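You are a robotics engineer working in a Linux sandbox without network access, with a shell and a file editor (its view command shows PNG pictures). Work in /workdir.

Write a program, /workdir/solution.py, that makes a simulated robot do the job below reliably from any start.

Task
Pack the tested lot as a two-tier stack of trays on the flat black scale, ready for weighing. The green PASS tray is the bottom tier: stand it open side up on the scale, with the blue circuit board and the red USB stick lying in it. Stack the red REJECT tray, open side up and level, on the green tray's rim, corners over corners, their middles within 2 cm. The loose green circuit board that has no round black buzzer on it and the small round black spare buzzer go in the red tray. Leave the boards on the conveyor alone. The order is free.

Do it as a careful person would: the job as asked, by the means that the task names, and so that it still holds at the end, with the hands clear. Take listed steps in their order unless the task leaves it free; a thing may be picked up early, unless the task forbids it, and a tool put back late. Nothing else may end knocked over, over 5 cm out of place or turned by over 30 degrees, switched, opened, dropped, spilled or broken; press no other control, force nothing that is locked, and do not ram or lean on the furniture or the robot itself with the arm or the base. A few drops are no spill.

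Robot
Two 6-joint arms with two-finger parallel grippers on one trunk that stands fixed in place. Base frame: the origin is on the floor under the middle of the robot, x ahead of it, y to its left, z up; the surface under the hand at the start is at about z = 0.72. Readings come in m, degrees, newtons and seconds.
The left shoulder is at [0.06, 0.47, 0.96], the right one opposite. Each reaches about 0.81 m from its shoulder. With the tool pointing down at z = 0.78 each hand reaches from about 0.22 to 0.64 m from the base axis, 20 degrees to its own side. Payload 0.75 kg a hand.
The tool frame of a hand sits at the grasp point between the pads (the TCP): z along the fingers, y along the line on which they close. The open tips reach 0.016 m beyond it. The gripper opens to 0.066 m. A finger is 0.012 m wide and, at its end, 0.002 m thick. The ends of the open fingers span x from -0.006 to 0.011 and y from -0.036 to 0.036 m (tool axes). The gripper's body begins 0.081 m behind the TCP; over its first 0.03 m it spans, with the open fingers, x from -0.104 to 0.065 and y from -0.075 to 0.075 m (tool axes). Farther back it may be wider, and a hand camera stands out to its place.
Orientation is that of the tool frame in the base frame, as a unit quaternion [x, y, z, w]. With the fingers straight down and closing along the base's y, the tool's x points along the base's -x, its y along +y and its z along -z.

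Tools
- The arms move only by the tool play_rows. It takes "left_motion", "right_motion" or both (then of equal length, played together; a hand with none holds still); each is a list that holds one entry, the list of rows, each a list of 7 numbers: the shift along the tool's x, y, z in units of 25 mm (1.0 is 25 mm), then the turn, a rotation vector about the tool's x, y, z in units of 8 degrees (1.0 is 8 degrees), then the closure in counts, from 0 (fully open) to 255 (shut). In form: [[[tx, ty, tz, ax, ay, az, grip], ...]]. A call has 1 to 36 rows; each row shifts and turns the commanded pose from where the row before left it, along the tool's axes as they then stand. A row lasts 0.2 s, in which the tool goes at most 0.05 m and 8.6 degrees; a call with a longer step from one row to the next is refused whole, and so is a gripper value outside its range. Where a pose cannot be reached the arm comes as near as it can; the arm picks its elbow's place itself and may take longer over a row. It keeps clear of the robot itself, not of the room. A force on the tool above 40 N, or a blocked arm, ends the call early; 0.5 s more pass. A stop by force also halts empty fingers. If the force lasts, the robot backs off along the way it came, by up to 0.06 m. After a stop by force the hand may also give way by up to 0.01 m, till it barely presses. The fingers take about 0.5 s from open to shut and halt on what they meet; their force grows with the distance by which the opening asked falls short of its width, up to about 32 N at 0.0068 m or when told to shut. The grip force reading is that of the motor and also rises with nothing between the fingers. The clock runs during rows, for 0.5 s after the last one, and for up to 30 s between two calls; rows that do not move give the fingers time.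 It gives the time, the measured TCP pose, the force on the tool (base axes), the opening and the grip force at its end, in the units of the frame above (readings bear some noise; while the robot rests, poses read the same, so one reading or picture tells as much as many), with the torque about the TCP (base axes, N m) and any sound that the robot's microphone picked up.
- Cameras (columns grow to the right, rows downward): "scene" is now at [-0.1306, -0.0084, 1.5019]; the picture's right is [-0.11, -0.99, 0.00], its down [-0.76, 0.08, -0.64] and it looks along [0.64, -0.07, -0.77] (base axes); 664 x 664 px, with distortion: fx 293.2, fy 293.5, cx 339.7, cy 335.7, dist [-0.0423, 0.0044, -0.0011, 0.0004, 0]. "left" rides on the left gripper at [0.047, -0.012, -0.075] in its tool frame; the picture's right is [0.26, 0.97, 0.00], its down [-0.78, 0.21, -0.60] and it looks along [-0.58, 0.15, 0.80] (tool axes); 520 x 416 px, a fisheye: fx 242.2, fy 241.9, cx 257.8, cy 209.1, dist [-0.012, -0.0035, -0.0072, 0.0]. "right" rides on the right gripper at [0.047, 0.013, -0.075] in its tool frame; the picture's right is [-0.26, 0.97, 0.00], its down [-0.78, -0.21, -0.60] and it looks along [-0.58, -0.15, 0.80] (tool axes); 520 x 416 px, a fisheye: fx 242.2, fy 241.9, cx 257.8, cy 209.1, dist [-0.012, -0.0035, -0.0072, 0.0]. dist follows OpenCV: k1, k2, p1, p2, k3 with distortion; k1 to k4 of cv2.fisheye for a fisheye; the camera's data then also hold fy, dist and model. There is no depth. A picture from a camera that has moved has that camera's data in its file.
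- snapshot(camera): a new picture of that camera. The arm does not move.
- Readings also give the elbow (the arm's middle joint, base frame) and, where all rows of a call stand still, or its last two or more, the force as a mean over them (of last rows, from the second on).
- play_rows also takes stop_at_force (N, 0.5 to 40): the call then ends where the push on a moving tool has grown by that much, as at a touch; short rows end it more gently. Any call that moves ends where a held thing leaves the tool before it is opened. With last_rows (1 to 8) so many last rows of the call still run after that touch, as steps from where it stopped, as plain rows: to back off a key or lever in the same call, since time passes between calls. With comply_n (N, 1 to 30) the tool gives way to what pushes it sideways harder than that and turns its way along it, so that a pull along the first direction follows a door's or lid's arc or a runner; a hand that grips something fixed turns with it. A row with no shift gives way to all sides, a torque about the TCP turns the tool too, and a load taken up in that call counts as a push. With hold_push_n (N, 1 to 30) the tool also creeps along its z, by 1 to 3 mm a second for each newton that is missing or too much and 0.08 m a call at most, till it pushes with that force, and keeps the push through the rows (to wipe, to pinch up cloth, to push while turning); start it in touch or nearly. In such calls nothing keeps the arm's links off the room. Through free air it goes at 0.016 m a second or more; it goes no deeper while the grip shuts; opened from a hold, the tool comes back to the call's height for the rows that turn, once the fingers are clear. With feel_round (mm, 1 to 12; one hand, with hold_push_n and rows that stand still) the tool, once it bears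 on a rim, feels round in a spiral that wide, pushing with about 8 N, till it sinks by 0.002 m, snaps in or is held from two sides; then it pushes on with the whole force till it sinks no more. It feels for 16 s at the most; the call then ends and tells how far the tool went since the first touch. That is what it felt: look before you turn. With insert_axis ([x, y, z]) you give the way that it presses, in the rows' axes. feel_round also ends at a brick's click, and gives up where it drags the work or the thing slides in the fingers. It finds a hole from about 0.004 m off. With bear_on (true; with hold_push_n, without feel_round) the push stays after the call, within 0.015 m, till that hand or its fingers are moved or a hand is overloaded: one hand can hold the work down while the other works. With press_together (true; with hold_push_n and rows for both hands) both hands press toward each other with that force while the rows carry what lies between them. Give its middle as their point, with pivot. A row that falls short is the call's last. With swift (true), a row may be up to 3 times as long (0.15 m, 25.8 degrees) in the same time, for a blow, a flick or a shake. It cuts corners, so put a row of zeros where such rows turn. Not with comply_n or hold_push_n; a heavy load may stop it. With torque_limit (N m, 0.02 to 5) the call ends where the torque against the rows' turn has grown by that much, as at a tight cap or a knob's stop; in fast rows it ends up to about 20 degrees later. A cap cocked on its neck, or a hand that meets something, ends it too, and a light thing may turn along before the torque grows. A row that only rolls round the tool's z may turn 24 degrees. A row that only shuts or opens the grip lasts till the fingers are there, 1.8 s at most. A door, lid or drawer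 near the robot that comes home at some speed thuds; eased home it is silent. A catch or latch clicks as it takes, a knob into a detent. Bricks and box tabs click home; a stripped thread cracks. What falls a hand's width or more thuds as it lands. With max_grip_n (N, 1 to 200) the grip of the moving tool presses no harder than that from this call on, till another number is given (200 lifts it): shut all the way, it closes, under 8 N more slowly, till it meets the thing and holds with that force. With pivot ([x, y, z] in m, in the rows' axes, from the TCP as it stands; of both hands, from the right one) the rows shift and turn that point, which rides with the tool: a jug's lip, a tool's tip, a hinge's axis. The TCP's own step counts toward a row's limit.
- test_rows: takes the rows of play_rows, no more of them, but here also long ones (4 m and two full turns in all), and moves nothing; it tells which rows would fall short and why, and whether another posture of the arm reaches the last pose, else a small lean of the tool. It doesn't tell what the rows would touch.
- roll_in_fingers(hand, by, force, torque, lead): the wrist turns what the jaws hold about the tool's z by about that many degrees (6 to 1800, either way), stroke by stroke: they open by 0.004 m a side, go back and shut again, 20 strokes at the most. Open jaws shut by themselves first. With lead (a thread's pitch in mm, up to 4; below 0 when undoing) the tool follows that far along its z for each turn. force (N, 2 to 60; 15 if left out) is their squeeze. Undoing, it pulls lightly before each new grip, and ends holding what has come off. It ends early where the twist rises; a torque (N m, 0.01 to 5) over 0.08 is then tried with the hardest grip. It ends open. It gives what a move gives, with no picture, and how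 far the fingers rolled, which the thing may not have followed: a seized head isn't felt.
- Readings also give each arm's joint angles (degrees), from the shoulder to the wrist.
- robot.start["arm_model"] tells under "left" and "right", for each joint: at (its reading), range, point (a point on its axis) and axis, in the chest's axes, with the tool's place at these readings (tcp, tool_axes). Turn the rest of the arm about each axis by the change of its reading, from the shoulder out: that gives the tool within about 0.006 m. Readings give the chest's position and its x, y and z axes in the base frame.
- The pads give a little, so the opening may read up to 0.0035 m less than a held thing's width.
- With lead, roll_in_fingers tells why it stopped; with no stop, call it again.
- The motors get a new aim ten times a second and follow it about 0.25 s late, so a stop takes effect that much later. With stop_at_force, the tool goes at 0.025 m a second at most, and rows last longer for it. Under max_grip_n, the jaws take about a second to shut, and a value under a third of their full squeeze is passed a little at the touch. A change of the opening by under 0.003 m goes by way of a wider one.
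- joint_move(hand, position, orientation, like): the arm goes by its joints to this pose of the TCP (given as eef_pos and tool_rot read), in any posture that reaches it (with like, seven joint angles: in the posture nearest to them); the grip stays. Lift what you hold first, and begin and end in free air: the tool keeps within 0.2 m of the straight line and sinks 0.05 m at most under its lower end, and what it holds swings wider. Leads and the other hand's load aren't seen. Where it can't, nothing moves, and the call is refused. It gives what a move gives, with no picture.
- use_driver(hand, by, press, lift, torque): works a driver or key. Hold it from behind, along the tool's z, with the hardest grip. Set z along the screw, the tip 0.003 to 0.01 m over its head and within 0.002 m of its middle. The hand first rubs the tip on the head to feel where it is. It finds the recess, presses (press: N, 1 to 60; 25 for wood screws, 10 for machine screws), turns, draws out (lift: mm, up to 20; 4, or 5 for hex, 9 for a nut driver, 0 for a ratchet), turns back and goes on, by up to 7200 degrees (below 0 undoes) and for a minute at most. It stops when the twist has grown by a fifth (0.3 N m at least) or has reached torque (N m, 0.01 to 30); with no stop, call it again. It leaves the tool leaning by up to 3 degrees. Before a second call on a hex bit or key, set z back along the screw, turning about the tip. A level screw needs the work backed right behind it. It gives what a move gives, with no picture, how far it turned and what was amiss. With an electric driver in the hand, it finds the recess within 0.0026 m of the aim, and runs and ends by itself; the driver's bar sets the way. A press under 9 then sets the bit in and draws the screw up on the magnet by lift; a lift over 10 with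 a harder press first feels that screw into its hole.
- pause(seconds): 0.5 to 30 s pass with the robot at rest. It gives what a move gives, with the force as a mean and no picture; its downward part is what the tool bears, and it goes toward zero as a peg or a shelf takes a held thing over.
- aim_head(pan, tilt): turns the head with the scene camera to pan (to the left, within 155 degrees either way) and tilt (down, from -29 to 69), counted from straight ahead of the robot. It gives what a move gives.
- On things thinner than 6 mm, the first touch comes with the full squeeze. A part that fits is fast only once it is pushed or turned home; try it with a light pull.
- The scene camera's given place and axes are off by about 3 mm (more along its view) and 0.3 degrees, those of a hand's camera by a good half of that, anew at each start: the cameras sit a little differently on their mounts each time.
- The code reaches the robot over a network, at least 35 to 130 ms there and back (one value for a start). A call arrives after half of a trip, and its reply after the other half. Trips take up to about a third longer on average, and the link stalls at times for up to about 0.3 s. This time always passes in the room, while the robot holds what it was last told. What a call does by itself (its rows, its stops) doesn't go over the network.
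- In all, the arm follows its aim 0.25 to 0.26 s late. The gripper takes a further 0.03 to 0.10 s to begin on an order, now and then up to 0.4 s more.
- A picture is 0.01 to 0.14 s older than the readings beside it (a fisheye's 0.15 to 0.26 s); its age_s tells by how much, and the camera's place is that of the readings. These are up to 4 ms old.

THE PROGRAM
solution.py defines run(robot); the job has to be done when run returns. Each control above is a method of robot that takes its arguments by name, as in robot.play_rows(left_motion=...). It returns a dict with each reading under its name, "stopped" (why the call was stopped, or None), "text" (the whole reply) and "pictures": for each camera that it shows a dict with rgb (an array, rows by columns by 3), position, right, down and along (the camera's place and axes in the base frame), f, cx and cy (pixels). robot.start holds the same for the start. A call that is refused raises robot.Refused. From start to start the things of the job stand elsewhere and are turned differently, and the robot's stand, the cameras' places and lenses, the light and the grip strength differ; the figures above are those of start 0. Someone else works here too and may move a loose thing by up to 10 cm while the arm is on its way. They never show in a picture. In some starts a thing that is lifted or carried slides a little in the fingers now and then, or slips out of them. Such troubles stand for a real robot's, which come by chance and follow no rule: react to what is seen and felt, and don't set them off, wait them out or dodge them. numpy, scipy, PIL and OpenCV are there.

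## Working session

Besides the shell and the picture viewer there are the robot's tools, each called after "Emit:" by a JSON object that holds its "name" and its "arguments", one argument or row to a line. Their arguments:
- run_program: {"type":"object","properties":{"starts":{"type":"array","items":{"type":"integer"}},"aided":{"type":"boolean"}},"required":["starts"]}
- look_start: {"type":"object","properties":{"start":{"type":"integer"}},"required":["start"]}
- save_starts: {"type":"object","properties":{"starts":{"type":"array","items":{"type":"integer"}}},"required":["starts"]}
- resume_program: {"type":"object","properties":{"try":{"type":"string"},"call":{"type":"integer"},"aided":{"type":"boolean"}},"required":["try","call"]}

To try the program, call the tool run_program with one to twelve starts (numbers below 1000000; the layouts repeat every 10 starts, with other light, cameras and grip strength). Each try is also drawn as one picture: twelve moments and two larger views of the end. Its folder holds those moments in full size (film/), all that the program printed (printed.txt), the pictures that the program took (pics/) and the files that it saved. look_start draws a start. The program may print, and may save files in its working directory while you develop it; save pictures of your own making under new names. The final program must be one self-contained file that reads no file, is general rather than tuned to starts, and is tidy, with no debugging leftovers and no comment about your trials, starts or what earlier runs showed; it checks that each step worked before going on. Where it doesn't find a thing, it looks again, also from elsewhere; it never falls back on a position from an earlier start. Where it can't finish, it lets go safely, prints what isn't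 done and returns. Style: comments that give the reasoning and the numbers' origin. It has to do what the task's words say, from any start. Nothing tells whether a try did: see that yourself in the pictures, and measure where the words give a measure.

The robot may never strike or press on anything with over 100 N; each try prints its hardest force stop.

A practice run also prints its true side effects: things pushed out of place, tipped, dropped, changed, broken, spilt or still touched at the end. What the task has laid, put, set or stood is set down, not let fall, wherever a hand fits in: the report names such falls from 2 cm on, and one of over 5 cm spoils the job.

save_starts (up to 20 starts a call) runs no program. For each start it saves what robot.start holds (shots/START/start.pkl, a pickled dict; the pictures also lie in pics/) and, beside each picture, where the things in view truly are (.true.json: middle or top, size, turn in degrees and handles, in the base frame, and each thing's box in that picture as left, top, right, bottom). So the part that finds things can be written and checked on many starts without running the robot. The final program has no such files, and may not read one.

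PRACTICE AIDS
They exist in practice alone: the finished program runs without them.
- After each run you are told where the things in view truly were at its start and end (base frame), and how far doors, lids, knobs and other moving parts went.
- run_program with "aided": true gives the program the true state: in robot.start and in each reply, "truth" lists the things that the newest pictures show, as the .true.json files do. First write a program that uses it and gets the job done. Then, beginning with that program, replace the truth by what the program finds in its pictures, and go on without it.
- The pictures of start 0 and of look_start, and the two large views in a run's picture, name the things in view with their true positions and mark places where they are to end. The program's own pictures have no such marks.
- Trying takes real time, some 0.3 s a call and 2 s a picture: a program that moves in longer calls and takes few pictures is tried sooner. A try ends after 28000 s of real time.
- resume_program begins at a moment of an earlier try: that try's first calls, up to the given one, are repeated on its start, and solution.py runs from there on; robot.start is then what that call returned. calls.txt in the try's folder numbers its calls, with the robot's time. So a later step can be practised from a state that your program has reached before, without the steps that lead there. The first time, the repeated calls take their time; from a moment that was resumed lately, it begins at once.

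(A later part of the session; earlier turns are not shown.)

```bash
cd /workdir && ls && cat mk.sh && wc -l src/*.py && cat src/p5_bench.py
```

```text
__pycache__
dev
mk.sh
pics
runs
shots
solution.py
src
src_old1
src_old2
src_old3
src_old4
src_old5
start0
tools_show.py
v
#!/bin/sh
cd /workdir
case "$1" in dev) cat src/p*.py dev/h.py > solution.py;; drop) cat src/p*.py dev/h.py dev/drop.py > solution.py;; *) cat src/p*.py > solution.py;; esac; python3 -m py_compile solution.py
  135 src/p1_geometry.py
  245 src/p2_things.py
  264 src/p3_vision.py
  287 src/p4_arm.py
  260 src/p5_bench.py
  142 src/p6_plan.py
  345 src/p7_job.py
 1678 total


# ---------------------------------------------------------------- what stands where

# Boxes to keep out of. The robot's stand differs by 5 cm ahead and sideways, so each box is drawn
# where its fixture comes nearest.
STAND_PLAY = 0.05
DECK = ((-0.2, -0.7, 0.0), (0.18, 0.7, 0.855))       # what the robot's shoulders stand on
FRAME = ((0.22, -0.62, 0.0), (0.75, -0.51, 1.11))    # the guard at the bench's right end
POST = ((0.63, -0.62, 0.0), (0.75, -0.51, 1.40))     # its far post
CONVEYOR = ((0.65, -0.55, 0.0), (0.72, 0.27, 0.815))
MACHINE = ((0.70, -0.55, 0.0), (1.00, 0.90, 0.93))   # the test station behind the conveyor
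PANEL = ((0.52, 0.225, 0.0), (0.75, 0.80, 0.80))     # the controls, with their buttons
FIXTURES = [DECK, FRAME, POST, CONVEYOR, MACHINE, PANEL]
# The bench between these. The boards with a buzzer ride on the conveyor, which is left out of the
# search, so the green board that is found here is the loose one.
BENCH_MIDDLE, BENCH_SPAN = (0.45, 0.04), (0.22, 0.53)
# How far a hand's camera and the scene camera may disagree about a place. The scene camera is off
# by up to 10 mm on the bench, and a hand by up to 15 mm (measured). A tilt of the hand that has
# not been taken out adds as much again: 6 degrees (given) over the 0.25 m from which it looks.
LEVEL_ERROR, TILTED_ERROR = 25 * MM, 50 * MM


class Bench:
    """What is known of the things, and how pictures bring it up to date."""

    def __init__(self):
        self.scale = Scale("scale", "dark", (220, 170, 18, 0, 18))
        self.green = Tray("green tray", "green", (160, 120, 35, 0, 35))
        self.red = Tray("red tray", "red", (160, 120, 35, 0, 35))
        self.blue = Board("blue board", "blue", (94, 62, 12, 3.5, 5))
        self.board = Board("green board", "green", (94, 62, 12, 3.5, 5))
        # The stick's second shape is that on its narrow side, where it may land after a slip.
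        self.stick = Stick("USB stick", "red", (43.5, 18, 9, 2.5, 6.5), (43.5, 9, 18, 2.5, 15.5))
        self.buzzer = Buzzer("buzzer", "dark", (12.6, 12.6, 10, 0, 10))
        self.parts = [self.blue, self.board, self.stick, self.buzzer]
        # Large before small: each is found first, and then kept from passing for those after it.
        self.things = [self.scale, self.green, self.red] + self.parts
        # Where each thing goes, in the order of the job, and what has to be in place before it.
        self.homes = {self.green: self.scale, self.stick: self.green, self.blue: self.green,
                      self.red: self.green, self.buzzer: self.red, self.board: self.red}
        self.misses = []  # (thing, pose) where the scene camera saw a part and a hand did not get it

    def todo(self):
        return [thing for thing, home in self.homes.items() if thing.holder is not home]

    def ready(self, thing):
        """Whether its home is in place; the red tray, as a lid, also waits for what goes under it."""
        first = [self.homes[thing]] + [self.stick, self.blue] * (thing is self.red)
        return not set(first) & set(self.todo())

    def others(self, thing=None):
        """The things whose place is known, but for this one and what it holds."""
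        return [t for t in self.things if t.pose is not None and (thing is None or thing not in (t, t.holder))]

    def room(self, thing):
        """What the hand that takes a thing must keep clear of."""
        return Room(t for t in self.others() if t is not thing)

    def spots(self, thing):
        """Where a thing may go, in its home's frame."""
        home = self.homes[thing]
        if thing is self.green:
            # The pan's middle lies 18 mm beyond the scale's, away from the tare button. 12 mm is
            # well on the pan and spares the arms some reach.
            far = np.sign(home.pose[0, 0])
            return [flat(far * 12 * MM, 0, home.size[2], yaw) for yaw in (np.pi / 2, -np.pi / 2)]
        if thing is self.red:
            return [flat(0, 0, home.size[2], yaw) for yaw in (0, np.pi)]

        # A tray takes a board and a small part, each at its own end of the 154 x 114 mm floor.
        mate = next(t for t in self.parts if self.homes[t] is home and t is not thing)
        end = np.sign(mate.seat[0, 3]) if mate.holder is home else 0
        if isinstance(thing, Board):
            # As near the middle as 9 mm from its mate allows, and at least 7 mm from the wall.
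            xs = (-23 * MM, 23 * MM)
            if end:
                near = (end * apply(mate.seat, mate.rim[0])[:, 0]).min()
                xs = [-end * np.clip(thing.size[0] / 2 + 9 * MM - near, 0, 23 * MM)]
            return [flat(x, 0, WALL, yaw) for x in xs for yaw in (0, np.pi)]
        # The right end if both are free, far enough from the walls for the fingers to open.
        end = -end or -np.sign(home.pose[1, 0])
        if thing is self.stick:
            return [flat(end * 44 * MM, y * MM, WALL, yaw) for y in (0, -12, 12) for yaw in (np.pi / 2, -np.pi / 2)]
        # The buzzer goes towards a corner, out of the way of the finger that will pinch the wall.
        return [flat(end * 50 * MM, y * MM, WALL, yaw) for y in (-27, 27) for yaw in np.arange(0, 360, 30) * DEG]

    def masked(self, view, thing):
        """The view, without what other things hide or could pass off as this one."""
        masked = copy.copy(view)
        masked.blockers = list(view.blockers)
        if isinstance(thing, (Stick, Buzzer)):
            # The panel has small red and black buttons.
            masked.blockers.append((np.eye(4), Solid(box(*PANEL), 15 * MM)))
        for other in self.others(thing):
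            if other in self.parts and self.things.index(other) > self.things.index(thing):
                continue
            if other in self.parts or other.colour == thing.colour:
                # All of it, unless it is in the tier below the one that is looked into.
                if not (thing.holder is self.red and other.pose[2, 3] < self.red.pose[2, 3] - 10 * MM):
                    masked.blockers.append((other.pose, Solid(other.corners, 4 * MM)))
            elif isinstance(other, Tray) and not (thing.aslant or other is thing.holder or thing is self.red):
                # Only its walls, and not for what may stand on them or is known to lie between them.
                masked.blockers += [(other.pose, Solid(box(*wall), 1 * MM)) for wall in other.blocks()]
        return masked

    def floor(self, thing, eye, point):
        """The height at which a thing stands that is seen from eye in the direction of point:
        in or on a tray, on the scale or on the bench. On a top its middle has to be 20 mm in."""
        for holder in (self.red, self.green, self.scale):
            if holder.pose is None or self.things.index(holder) >= self.things.index(thing):
                continue
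            inside = isinstance(holder, Tray) and thing in self.parts
            z = holder.pose[2, 3] + (WALL if inside else holder.size[2])
            middle = z + thing.outline_z.mean()
            if holder.covers(eye + (point - eye) * (middle - eye[2]) / (point[2] - eye[2]), 0 if inside else -20 * MM):
                return z
        return TABLE

    def floor_under(self, thing, point):
        return self.floor(thing, point + (0, 0, 1), point)

    def floors(self, thing, point):
        """The heights at which a thing may have come to lie near a point; a large one also on a rim."""
        near = point + np.array(list(itertools.product((-0.09, 0, 0.09), (-0.09, 0, 0.09), [0])))
        rims = {tray.pose[2, 3] + tray.size[2] for tray in self.others(thing)
                if thing.aslant and isinstance(tray, Tray) and tray.covers(point, 0.06)}
        return rims | {self.floor_under(thing, p) for p in near}

    def spot(self, view, thing, middle, span, base, sigma):
        """The best fit of a thing in a view, on whatever it stands; None if there is none."""
        view = self.masked(view, thing)
        for fit in find(view, thing, middle, span, base, sigma):
            point = apply(fit.pose, (0, 0, thing.outline_z.mean()))
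            z = self.floor(thing, view.place[:3, 3], point)
            if abs(z - base) > 10 * MM and not thing.aslant:
                fit = (find(view, thing, point[:2], (0.06, 0.06), z, sigma) + [fit])[0]
            # What the scene camera sees where a hand has twice got nothing is something else.
            if sigma is HAND_SIGMA or sum(t is thing and apart(T, fit.pose) < 15 * MM for t, T in self.misses) < 2:
                return fit
        return None

    def refit(self, view, thing, guess, sigma=HAND_SIGMA, play=0.0, least=0.6):
        """The thing's pose close to a guess, from a view that may show only a part of it. A held
        tray may be higher or lower by play, and the share least of what shows of a tray has to fit.
        The guess itself if too little is in view to tell; None if the thing is not there."""
        view, tray, enough = self.masked(view, thing), isinstance(thing, Tray), min(len(thing.rim[0]) / 4, 15)
        fit = fit_outline(view, thing, guess if tray else search_near(view, thing, guess, 10 * MM)[1], sigma)
        if fit.shown < enough:
            return guess
        # Two walls of a tray fit at any height and make up to 0.8 of what shows, so only a fit of
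        # more than that is surely right. One is sought as far round as a hand may be off.
        if tray and fit.share < 0.9:
            starts = [raised(guess, dz) for dz in np.arange(-play, play + MM, 10 * MM)]
            others = [fit_outline(view, thing, search_near(view, thing, T, TILTED_ERROR)[1], sigma) for T in starts]
            fit = max([fit] + [other for other in others if other.share > 0.8 and other.count >= enough],
                      key=lambda fit: fit.count * fit.share ** 2)
        return fit.pose if fit.share > (least if tray else thing.least) else None

    def stands(self, view):
        """Whether the scene camera shows the stack where a hand left it; its place is noted anew.
        Only a strip of the green tray shows; 16 mm leaves that some error within the task's 20 mm."""
        green, red = self.green, self.red
        T = self.refit(view, red, red.pose, SCENE_SIGMA)
        if T is None or apart(T, red.pose) > TILTED_ERROR:
            return False
        view, below = copy.copy(view), levelled(T @ inv(red.seat), green.pose[2, 3])
        view.blockers = view.blockers + [(T, Solid(red.corners))]
        if apart(T, search_near(view, green, below, 40 * MM, [0])[1]) > 16 * MM:
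            return False
        green.put(below, green.holder)
        return True

    def survey(self, view):
        """Find the scale, the trays and all that is not yet packed in the scene camera's view.
        What is astray is left to the hands' cameras, which can tell a slant."""
        # The fixtures are masked where they are farthest, so as to hide nothing on the bench.
        view.blockers = [(pose((STAND_PLAY, STAND_PLAY * (fixture is PANEL), 0)), Solid(box(*fixture)))
                         for fixture in (CONVEYOR, MACHINE, PANEL)]
        scale, green, red = self.scale, self.green, self.red
        if red.holder is green and not self.stands(view):
            red.lose()
        covered = red.holder is green or (red.astray and green.pose is not None and green.covers(red.pose[:3, 3], 0.08))
        for thing in self.things:
            if thing in self.parts:
                hidden = thing.holder is not None
            else:
                hidden = covered or (thing is scale and green.astray)
            if hidden or thing.astray:
                continue
            fit = self.spot(view, thing, BENCH_MIDDLE, BENCH_SPAN, TABLE, SCENE_SIGMA)
            if fit is not None:
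                thing.put(thing.turned_like(levelled(fit.pose), thing.pose), thing.holder)
            elif thing.pose is not None and thing in self.parts:
                thing.lose()
        if scale.pose is None or green.pose is None or green.astray or (covered and green.holder is scale):
            return
        # Within these bounds the green tray rests firmly on the pan, clear of the tare button.
        off = minus(green.pose, scale.pose @ self.spots(green)[0])
        square = np.linalg.norm(off[:3]) < 12 * MM and abs(wrap(off[5], np.pi)) < 8 * DEG
        green.put(green.pose, scale if square else None)

    def sight(self, view, thing, middle):
        """The best fit of a thing round a point in a hand's view; None if there is none.
        Someone may have moved it by 10 cm (given), and the hand's error comes on top of that."""
        lost = thing.astray or thing.pose is None
        shapes, bases = (thing.shapes, self.floors(thing, middle)) if lost else ([thing.shape], [middle[2]])
        best, lies = None, thing.shape
        for shape, base in itertools.product(shapes, bases):
            thing.take_shape(shape)
            fit = self.spot(view, thing, middle[:2], (0.13, 0.13), base, HAND_SIGMA)
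            if fit is not None and (best is None or fit.score > best.score):
                best, lies = fit, shape
        thing.take_shape(lies)
        return best

    def see(self, arm, thing, view):
        """Look for a thing round where it should be, and tell whether it is there.
        A clear view of a tray corrects the hand's pose; any other view corrects the thing's."""
        before = thing.pose
        fit = self.sight(view, thing, before[:3, 3])
        if fit is None:
            return False
        T = thing.turned_like(fit.pose, before)
        # An uncorrected hand may be off by 6 degrees and more (given), a corrected one by about 2.
        level = tilt_of(T) < (4 if thing.aslant else 9) * DEG
        sure = fit.share > 0.85 and fit.spread[3:5].max() < 2 * DEG
        if isinstance(thing, Tray) and level and sure and not thing.astray:
            # The tray is level, so the tilt that shows is the camera's and is taken out about the camera.
            eye = view.place[:3, 3]
            known = pose(eye, levelled(T)[:3, :3] @ T[:3, :3].T) @ pose(-eye) @ T
            known = levelled(known, self.floor(thing, eye, apply(T, (0, 0, thing.outline_z.mean()))))
            # As far as the hand's own error can explain the rest, the tray is where the scene
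            # camera saw it. Beyond that it has been moved, and only its height and level are known.
            if apart(known, before) < LEVEL_ERROR and abs(minus(known, before)[5]) < 9 * DEG:
                known = levelled(before, known[2, 3])
            arm.correct(T, known)
            view.place, T = arm.hand @ arm.mount, known
        elif level:
            T = levelled(T)
        thing.put(T, thing.holder)
        if thing.astray and isinstance(thing, Board):
            thing.note_side(view)
        return True

    def lies_in(self, arm, thing, view):
        """Whether the view shows a part down in its tray, with every corner between the walls and
        under the rim; it is noted either way. One that is already packed may also be out of sight."""
        home, packed = self.homes[thing], thing.holder is not None
        thing.put(thing.pose, home)
        if self.see(arm, thing, view):
            corners = apply(thing.seat, thing.corners)
            inside = (np.abs(corners) < home.size * (0.5, 0.5, 1) + (4 * MM, 4 * MM, 0)).all()
        else:
            inside = packed and self.masked(view, thing).shows(apply(thing.pose, thing.corners)).mean() < 0.6
        if inside:
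            thing.seat, thing.astray = levelled(thing.seat, WALL), False
        else:
            thing.lose()
        return inside
```

```bash
cd /workdir && cat src/p7_job.py
```

```text
# ---------------------------------------------------------------- the job

# Out of the scene camera's view of the bench and of the other arm's way, inside the guard at the right.
PARKED = {"left": pose((0.30, 0.44, 0.99), down(np.pi)), "right": pose((0.30, -0.37, 0.99), down(np.pi))}
TRAVEL_Z = 0.87  # the finger tips clear the stack, which ends at 0.808 m, by 45 mm
TRIES = 6        # for one thing; the whole job may meet four times as many troubles


class Job:
    def __init__(self, robot):
        self.robot, self.bench = robot, Bench()
        self.arms = [Arm(robot, "left"), Arm(robot, "right")]
        self.gain = white_balance(robot.start["pictures"]["scene"])
        self.plan = None  # of the step in hand
        self.load = None  # the same, while the fingers hold its thing
        self.failed = []  # for each trouble so far, the plan of its step or None

    def other(self, arm):
        return self.arms[arm is self.arms[0]]

    def travel(self, arm, goal):
        """Take the empty hand to goal: up, across over everything on the bench, and down."""
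        if arm.hand[2, 3] < TRAVEL_Z - 10 * MM:
            arm.move(arm.within_reach(raised(arm.hand, TRAVEL_Z - arm.hand[2, 3])))
        arm.grip = 0
        if goal[2, 3] < TRAVEL_Z:
            arm.swing(arm.within_reach(raised(goal, TRAVEL_Z - goal[2, 3])))
            arm.move(goal)
        else:
            arm.swing(goal)

    def park(self, arm):
        if np.abs(minus(arm.hand, PARKED[arm.side])[:3]).max() > 30 * MM:
            self.travel(arm, PARKED[arm.side])

    def survey(self):
        for arm in self.arms:
            self.park(arm)
        self.bench.survey(View(self.robot.snapshot(camera="scene")["pictures"]["scene"], self.gain))

    def seek(self, thing):
        """Look for a thing with the hands' cameras: where it last was, then all over the bench.
        The places lie closer together than the 0.26 m that one look searches."""
        bench = self.bench
        aims = [] if thing.pose is None else [thing.pose[:3, 3]]
        for aim in aims + [np.array([x, y, TABLE]) for y in (-0.12, 0.12, -0.33, 0.34) for x in (0.36, 0.5)]:
            arm = self.arms[bool(aim[1] < 0)]
            self.park(self.other(arm))
            eyes = [aim + (-back, 0, 0.25) for back in (0.02, 0.08, 0.14)]
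            with contextlib.suppress(Trouble):  # then it looks from where it is
                self.travel(arm, vantage(bench, arm, eyes, aim, aim + box((-0.1, -0.12, 0), (0.1, 0.12, 0))))
            fit = bench.sight(arm.view(), thing, aim)
            if fit is not None and fit.share > 0.7:  # it may be anywhere, so the match has to be good
                break
        else:
            thing.put(None)
            thing.astray = False
            raise Trouble("the %s is nowhere to be seen" % thing.name)
        T = fit.pose if thing.aslant else levelled(fit.pose, bench.floor(thing, arm.hand[:3, 3], fit.pose[:3, 3]))
        thing.put(thing.turned_like(T, thing.pose))
        home = bench.homes.get(thing)
        if thing in bench.parts and home.pose is not None and home.covers(T[:3, 3]):
            with contextlib.suppress(Trouble):  # if it does not lie in there well, it is picked up again
                self.check(arm, home, arm.hand, thing)
        self.park(arm)

    def give_up_on(self, thing, why):
        if thing in self.bench.parts:
            self.bench.misses.append((thing, thing.pose))
        raise Trouble(why)

    def look(self, arm, thing, view=None):
        if not self.bench.see(arm, thing, view or arm.view()):
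            self.give_up_on(thing, "the %s is not where it was seen" % thing.name)

    def choose(self, thing):
        self.plan = make_plan(self.bench, self.arms, thing, self.failed)
        if self.plan is None:
            self.give_up_on(thing, "no arm can take the %s to the %s" % (thing.name, self.bench.homes[thing].name))
        return self.plan

    def check(self, arm, tray, like, *more):
        """Look into a tray, with the hand turned much as in the pose like, so that the correction
        it gives holds there. From 0.2 m right above, all four walls show between the fingers."""
        middle = apply(tray.pose, (0, 0, 20 * MM))
        near = arm.chain.shoulder - middle
        near *= (1, 1, 0) / np.linalg.norm(near[:2])
        eyes = [middle + near * shift + (0, 0, 0.2) for shift in (0, 0.03, 0.06)]
        rim = apply(raised(tray.pose, tray.size[2]), tray.rim[0])
        self.travel(arm, vantage(self.bench, arm, eyes, middle, rim, like=like))
        self.contents(arm, tray, *more)

    def contents(self, arm, tray, *more):
        """See that the tray stands where it should, with all that it should hold so far, and more."""
        view = arm.view()
        self.look(arm, tray, view)
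        if tray.astray:
            return
        for thing in self.bench.parts:
            if (thing in more or thing.holder is tray) and not self.bench.lies_in(arm, thing, view):
                raise Trouble("the %s does not lie in the %s" % (thing.name, tray.name))

    def approach(self, thing):
        """Close in on a thing till two looks in a row show it at one place, the last from just
        over it: someone may move it while the hand is on its way. Gives the plan that fits there."""
        bench, used = self.bench, None
        plan = self.choose(thing)
        for _ in range(TRIES):
            arm, planned = plan.arm, thing.pose
            if used not in (None, arm):
                self.park(used)
            if isinstance(thing, Tray):
                self.check(arm, thing, thing.pose @ plan.grip)
            else:
                if used is not arm:
                    self.check(arm, plan.home, plan.target @ plan.grip)
                self.travel(arm, raised(thing.pose @ plan.grip, LOOK_HEIGHT))
                self.look(arm, thing)
            used = arm
            room, goal = bench.room(thing), thing.pose @ plan.grip
            # A plan seeks 15 mm of room, so it holds for a thing that lies that far from where it was thought.
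            if (apart(thing.pose, planned) > 15 * MM or plan.opening not in thing.openings
                    or awkwardness(arm, goal, plan.opening, room, LOOK_HEIGHT)[1] is None
                    or not way(bench, plan, thing.pose, plan.target, None)):
                plan = self.choose(thing)
                continue
            if isinstance(thing, Tray):
                self.travel(arm, raised(goal, 70 * MM))
            # The last look is from as low as the wide open fingers can go: the lower, the less an
            # error in the hand's tilt matters.
            stops = [raised(goal, z * MM) for z in (35, 50, 70)]
            arm.move(next((T for T in stops if room.clearance(arm.balls(T, arm.q, FULL_GAP)) > 6 * MM), stops[-1]))
            T = bench.refit(arm.view(), thing, thing.pose)
            if T is not None and apart(T, thing.pose) < 14 * MM:
                thing.put(T if tilt_of(thing.pose) > 1 * DEG else levelled(T))
                return plan
        raise Trouble("the %s does not lie still" % thing.name)

    def pick(self, thing):
        """Grip a thing. The parts are so flat that the finger tips first feel for what they lie on."""
        plan = self.approach(thing)
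        arm, goal = plan.arm, thing.pose @ plan.grip
        arm.set_gap(plan.opening)
        if isinstance(thing, Tray):
            arm.move(raised(goal, 26 * MM))  # the tips are just over the rim
            arm.move(goal, 8 * MM, free=False)
        else:
            arm.touch_down(goal, 14 * MM, wobbly=thing.aslant)
        if arm.hand[2, 3] - goal[2, 3] > 16 * MM:  # more than the hand's height can be wrong
            raise Trouble("the fingers came down on top of the %s" % thing.name)
        self.load = plan
        arm.set_gap(0)
        if not thing.thickness[0] < arm.gap < thing.thickness[1]:
            self.load = None
            raise Trouble("the fingers missed the %s" % thing.name)
        plan.grip = inv(thing.pose) @ arm.hand
        return plan

    def carry(self, plan, end):
        """Take what is held to over the pose end."""
        path = way(self.bench, plan, plan.held, end, plan.arm.q)
        if path is None:
            raise Trouble("there is no way to carry the %s" % plan.thing.name)
        plan.arm.trace(path)
        if plan.arm.gap < plan.thing.thickness[0]:
            raise Trouble("the %s slipped out" % plan.thing.name)

    def release(self, arm):
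        """Open by 4 mm a side, which keeps the fingers off the walls, and rise over a tray's 35 mm."""
        self.load = None
        arm.set_gap(arm.gap + 8 * MM)
        arm.move(raised(arm.hand, 45 * MM), 10 * MM)

    def lay(self, thing):
        """Put a thing on the scale or in its tray. A part is checked there at once; the green tray
        is checked by the next survey, which sees it together with the scale."""
        bench, plan = self.bench, self.pick(thing)
        arm, home = plan.arm, plan.home
        self.carry(plan, plan.target)

        # One picture shows how the thing now sits in the fingers, and the tray under it.
        view = arm.view()
        held = bench.refit(view, thing, plan.held, play=20 * MM)
        if held is not None:
            plan.grip = inv(held) @ arm.hand
        if home is not bench.scale:
            view.blockers.append((plan.held, Solid(thing.corners, 8 * MM)))
            T = bench.refit(view, home, home.pose)
            if T is None:  # the tray has been moved; all of it shows from higher up
                arm.move(raised(arm.hand, 60 * MM))
                self.look(arm, home)
                self.carry(plan, plan.target)
            else:
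                home.put(levelled(T, home.pose[2, 3]), home.holder)

        # Line up over the rim, and go down in stages: each one trims the arm's lag for the next.
        goal = plan.target @ plan.grip
        arm.move(raised(goal, arm.hand[2, 3] - goal[2, 3] - 5 * MM))
        arm.move(raised(goal, 24 * MM), 12 * MM)
        if arm.touch_down(goal, 12 * MM) > 16 * MM:
            raise Trouble("something is in the way of the %s" % thing.name)
        thing.put(plan.target)
        thing.astray = False
        self.release(arm)

        if home is not bench.scale:
            twist = arm.twist
            self.check(arm, home, plan.target @ plan.grip, thing)
            # The check takes the tray for level, so a top tier that has tipped shows as a jump in
            # the hand's correction. With one side down in the green tray it would lean by 11 degrees.
            if home is bench.red and tilt_of(pose(R=arm.twist @ twist.T)) > 4 * DEG:
                home.lose()
                raise Trouble("the red tray has tipped")

    def post(self, plan, watcher):
        """A pose from which the free hand's camera looks down on both rims, clear of the other hand.
        An outline is fitted best from inside its walls, so the first choice is 8 mm inside the near one."""
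        arm, green, final = plan.arm, plan.home, plan.target @ plan.grip
        middle, side = green.pose[:3, 3], np.sign(watcher.chain.shoulder[1])
        rims = np.vstack([apply(raised(green.pose, z), green.rim[0]) for z in (35 * MM, 85 * MM)])
        beside = np.vstack([arm.balls(raised(final, z), arm.q, 20 * MM)[:-4] for z in (0, 30 * MM, 60 * MM)])
        eyes = [middle + (0, side * y, z) for y in (0.072, 0.12) for z in (0.28, 0.24)]
        return vantage(self.bench, watcher, eyes, middle + (0, 0, 50 * MM), rims, beside=beside)

    def offset(self, plan, watcher, guess):
        """How far the watching camera sees the red tray from its place; this corrects the grip too.
        That camera has not moved since it saw the green tray, so its own error cancels. The height
        matters here, so three walls or more have to fit."""
        arm, view = plan.arm, watcher.view()
        body = Solid(box((-0.104, -0.075, -0.25), (0.065, 0.075, -0.081)), 8 * MM)  # the gripper's (given)
        view.blockers += [(arm.hand, solid) for solid in finger_solids(arm.gap, 10 * MM) + [body]]
        T = self.bench.refit(view, plan.thing, guess, play=30 * MM, least=0.85)
        if T is None:
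            raise Trouble("the red tray is not to be seen over the green one")
        plan.grip = inv(T) @ arm.hand
        return minus(T, plan.target)

    def stack(self):
        """Set the red tray on the green one's rim, guided by the free hand's camera."""
        bench = self.bench
        green, red, plan = bench.green, bench.red, self.pick(bench.red)
        arm, watcher = plan.arm, self.other(plan.arm)
        if apart(plan.held, green.pose) < 0.14:  # it hides the green tray, so it is taken aside first
            self.carry(plan, pose((0, 0.2 * np.sign(arm.chain.shoulder[1]), 0)) @ plan.target)
            red.put(levelled(plan.held, TABLE))
        self.travel(watcher, self.post(plan, watcher))
        surveyed = green.pose
        self.contents(watcher, green)
        if apart(green.pose, surveyed) > TILTED_ERROR:
            green.put(green.pose)
            raise Trouble("the green tray has been moved on the scale")
        self.carry(plan, plan.target)

        self.offset(plan, watcher, plan.held)
        for height in (17 * MM, 11 * MM):
            arm.move(raised(plan.target, height) @ plan.grip, 12 * MM)
            self.offset(plan, watcher, plan.held)
        # The tray stands if two opposite walls of 3 mm bear it. So it is set down, and lifted and
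        # aimed anew, till one pair is met within 1.8 mm and the other is about met too.
        aim = np.zeros(6)
        for tries_left in reversed(range(7)):
            arm.touch_down(plus(plan.target, aim) @ plan.grip, 8 * MM, 2 * MM)
            off = self.offset(plan, watcher, plan.held)
            walls = np.abs(off[:3] @ green.pose[:3, :2]) + abs(off[5]) * green.size[1::-1] / 4
            if not tries_left or (off[2] < 2.5 * MM and walls.min() < 1.8 * MM and walls.max() < 3.5 * MM):
                break
            aim[:2] -= 0.5 * np.clip(off[:2], -3 * MM, 3 * MM)  # half, as a part of the miss is chance
            arm.move(raised(arm.hand, 20 * MM), 8 * MM)

        # It counts as stacked only once it is seen to stand by itself, well within the task's 20 mm.
        red.lose(plan.target)
        self.release(arm)
        self.park(arm)
        off = self.offset(plan, watcher, plan.target)
        red.put(plus(plan.target, off))
        if np.abs(off[:2]).max() > 8 * MM or abs(off[5]) > 5 * DEG or tilt_of(red.pose) > 2.5 * DEG:
            raise Trouble("the red tray does not stand squarely on the green one")
        red.put(levelled(red.pose, plan.target[2, 3]), green)
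        red.astray = False

    def recover(self):
        """Set down what is still held, where it came from or else where it is, and free the hands."""
        plan = self.load
        if plan is not None:
            arm, thing = plan.arm, plan.thing
            if arm.gap > thing.thickness[0]:
                self.park(self.other(arm))
                with contextlib.suppress(Trouble):
                    if apart(plan.held, thing.pose) > 10 * MM:
                        self.carry(plan, thing.pose)
                goal = levelled(plan.held, TABLE) @ plan.grip
                with contextlib.suppress(Trouble):
                    arm.touch_down(goal, max(arm.hand[2, 3] - goal[2, 3] - 10 * MM, 0), 4 * MM)
            thing.lose(levelled(plan.held, self.bench.floor_under(thing, plan.held[:3, 3])))
            self.load = None
        for arm in self.arms:
            if arm.grip == 255:
                self.release(arm)

    def bring(self, thing):
        """One step of the job."""
        for needed in (self.bench.homes[thing], thing):
            if needed.pose is None or needed.astray:
                self.seek(needed)
        if thing not in self.bench.todo():
            return  # it was found lying in its tray
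        if thing is self.bench.red:
            self.stack()
        else:
            self.lay(thing)

    def work(self):
        """Do step after step till a survey, with both hands parked, leaves nothing that can be done."""
        self.robot.aim_head(pan=0, tilt=55)  # the middle of the bench, from the head
        for arm in self.arms:
            arm.resync()
        tries = collections.Counter()
        while len(self.failed) < 4 * TRIES:
            self.plan = None
            try:
                self.recover()
                self.survey()
                ready = [t for t in self.bench.todo() if tries[t] < TRIES and self.bench.ready(t)]
                if not ready:
                    return
                # After two tries at a thing the others go first; they may be what hides it.
                thing = min(ready, key=lambda t: tries[t] // 2)
                tries[thing] += 1
                self.bring(thing)
            except Trouble as trouble:
                print("Trying again, as %s." % trouble)
                self.failed.append(self.plan)
        with contextlib.suppress(Trouble):
            self.recover()
            self.survey()


def run(robot):
    job = Job(robot)
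    job.work()
    for thing in job.bench.todo():
        where = "on" if isinstance(thing, Tray) else "in"
        print("Not done: putting the %s %s the %s." % (thing.name, where, job.bench.homes[thing].name))
```

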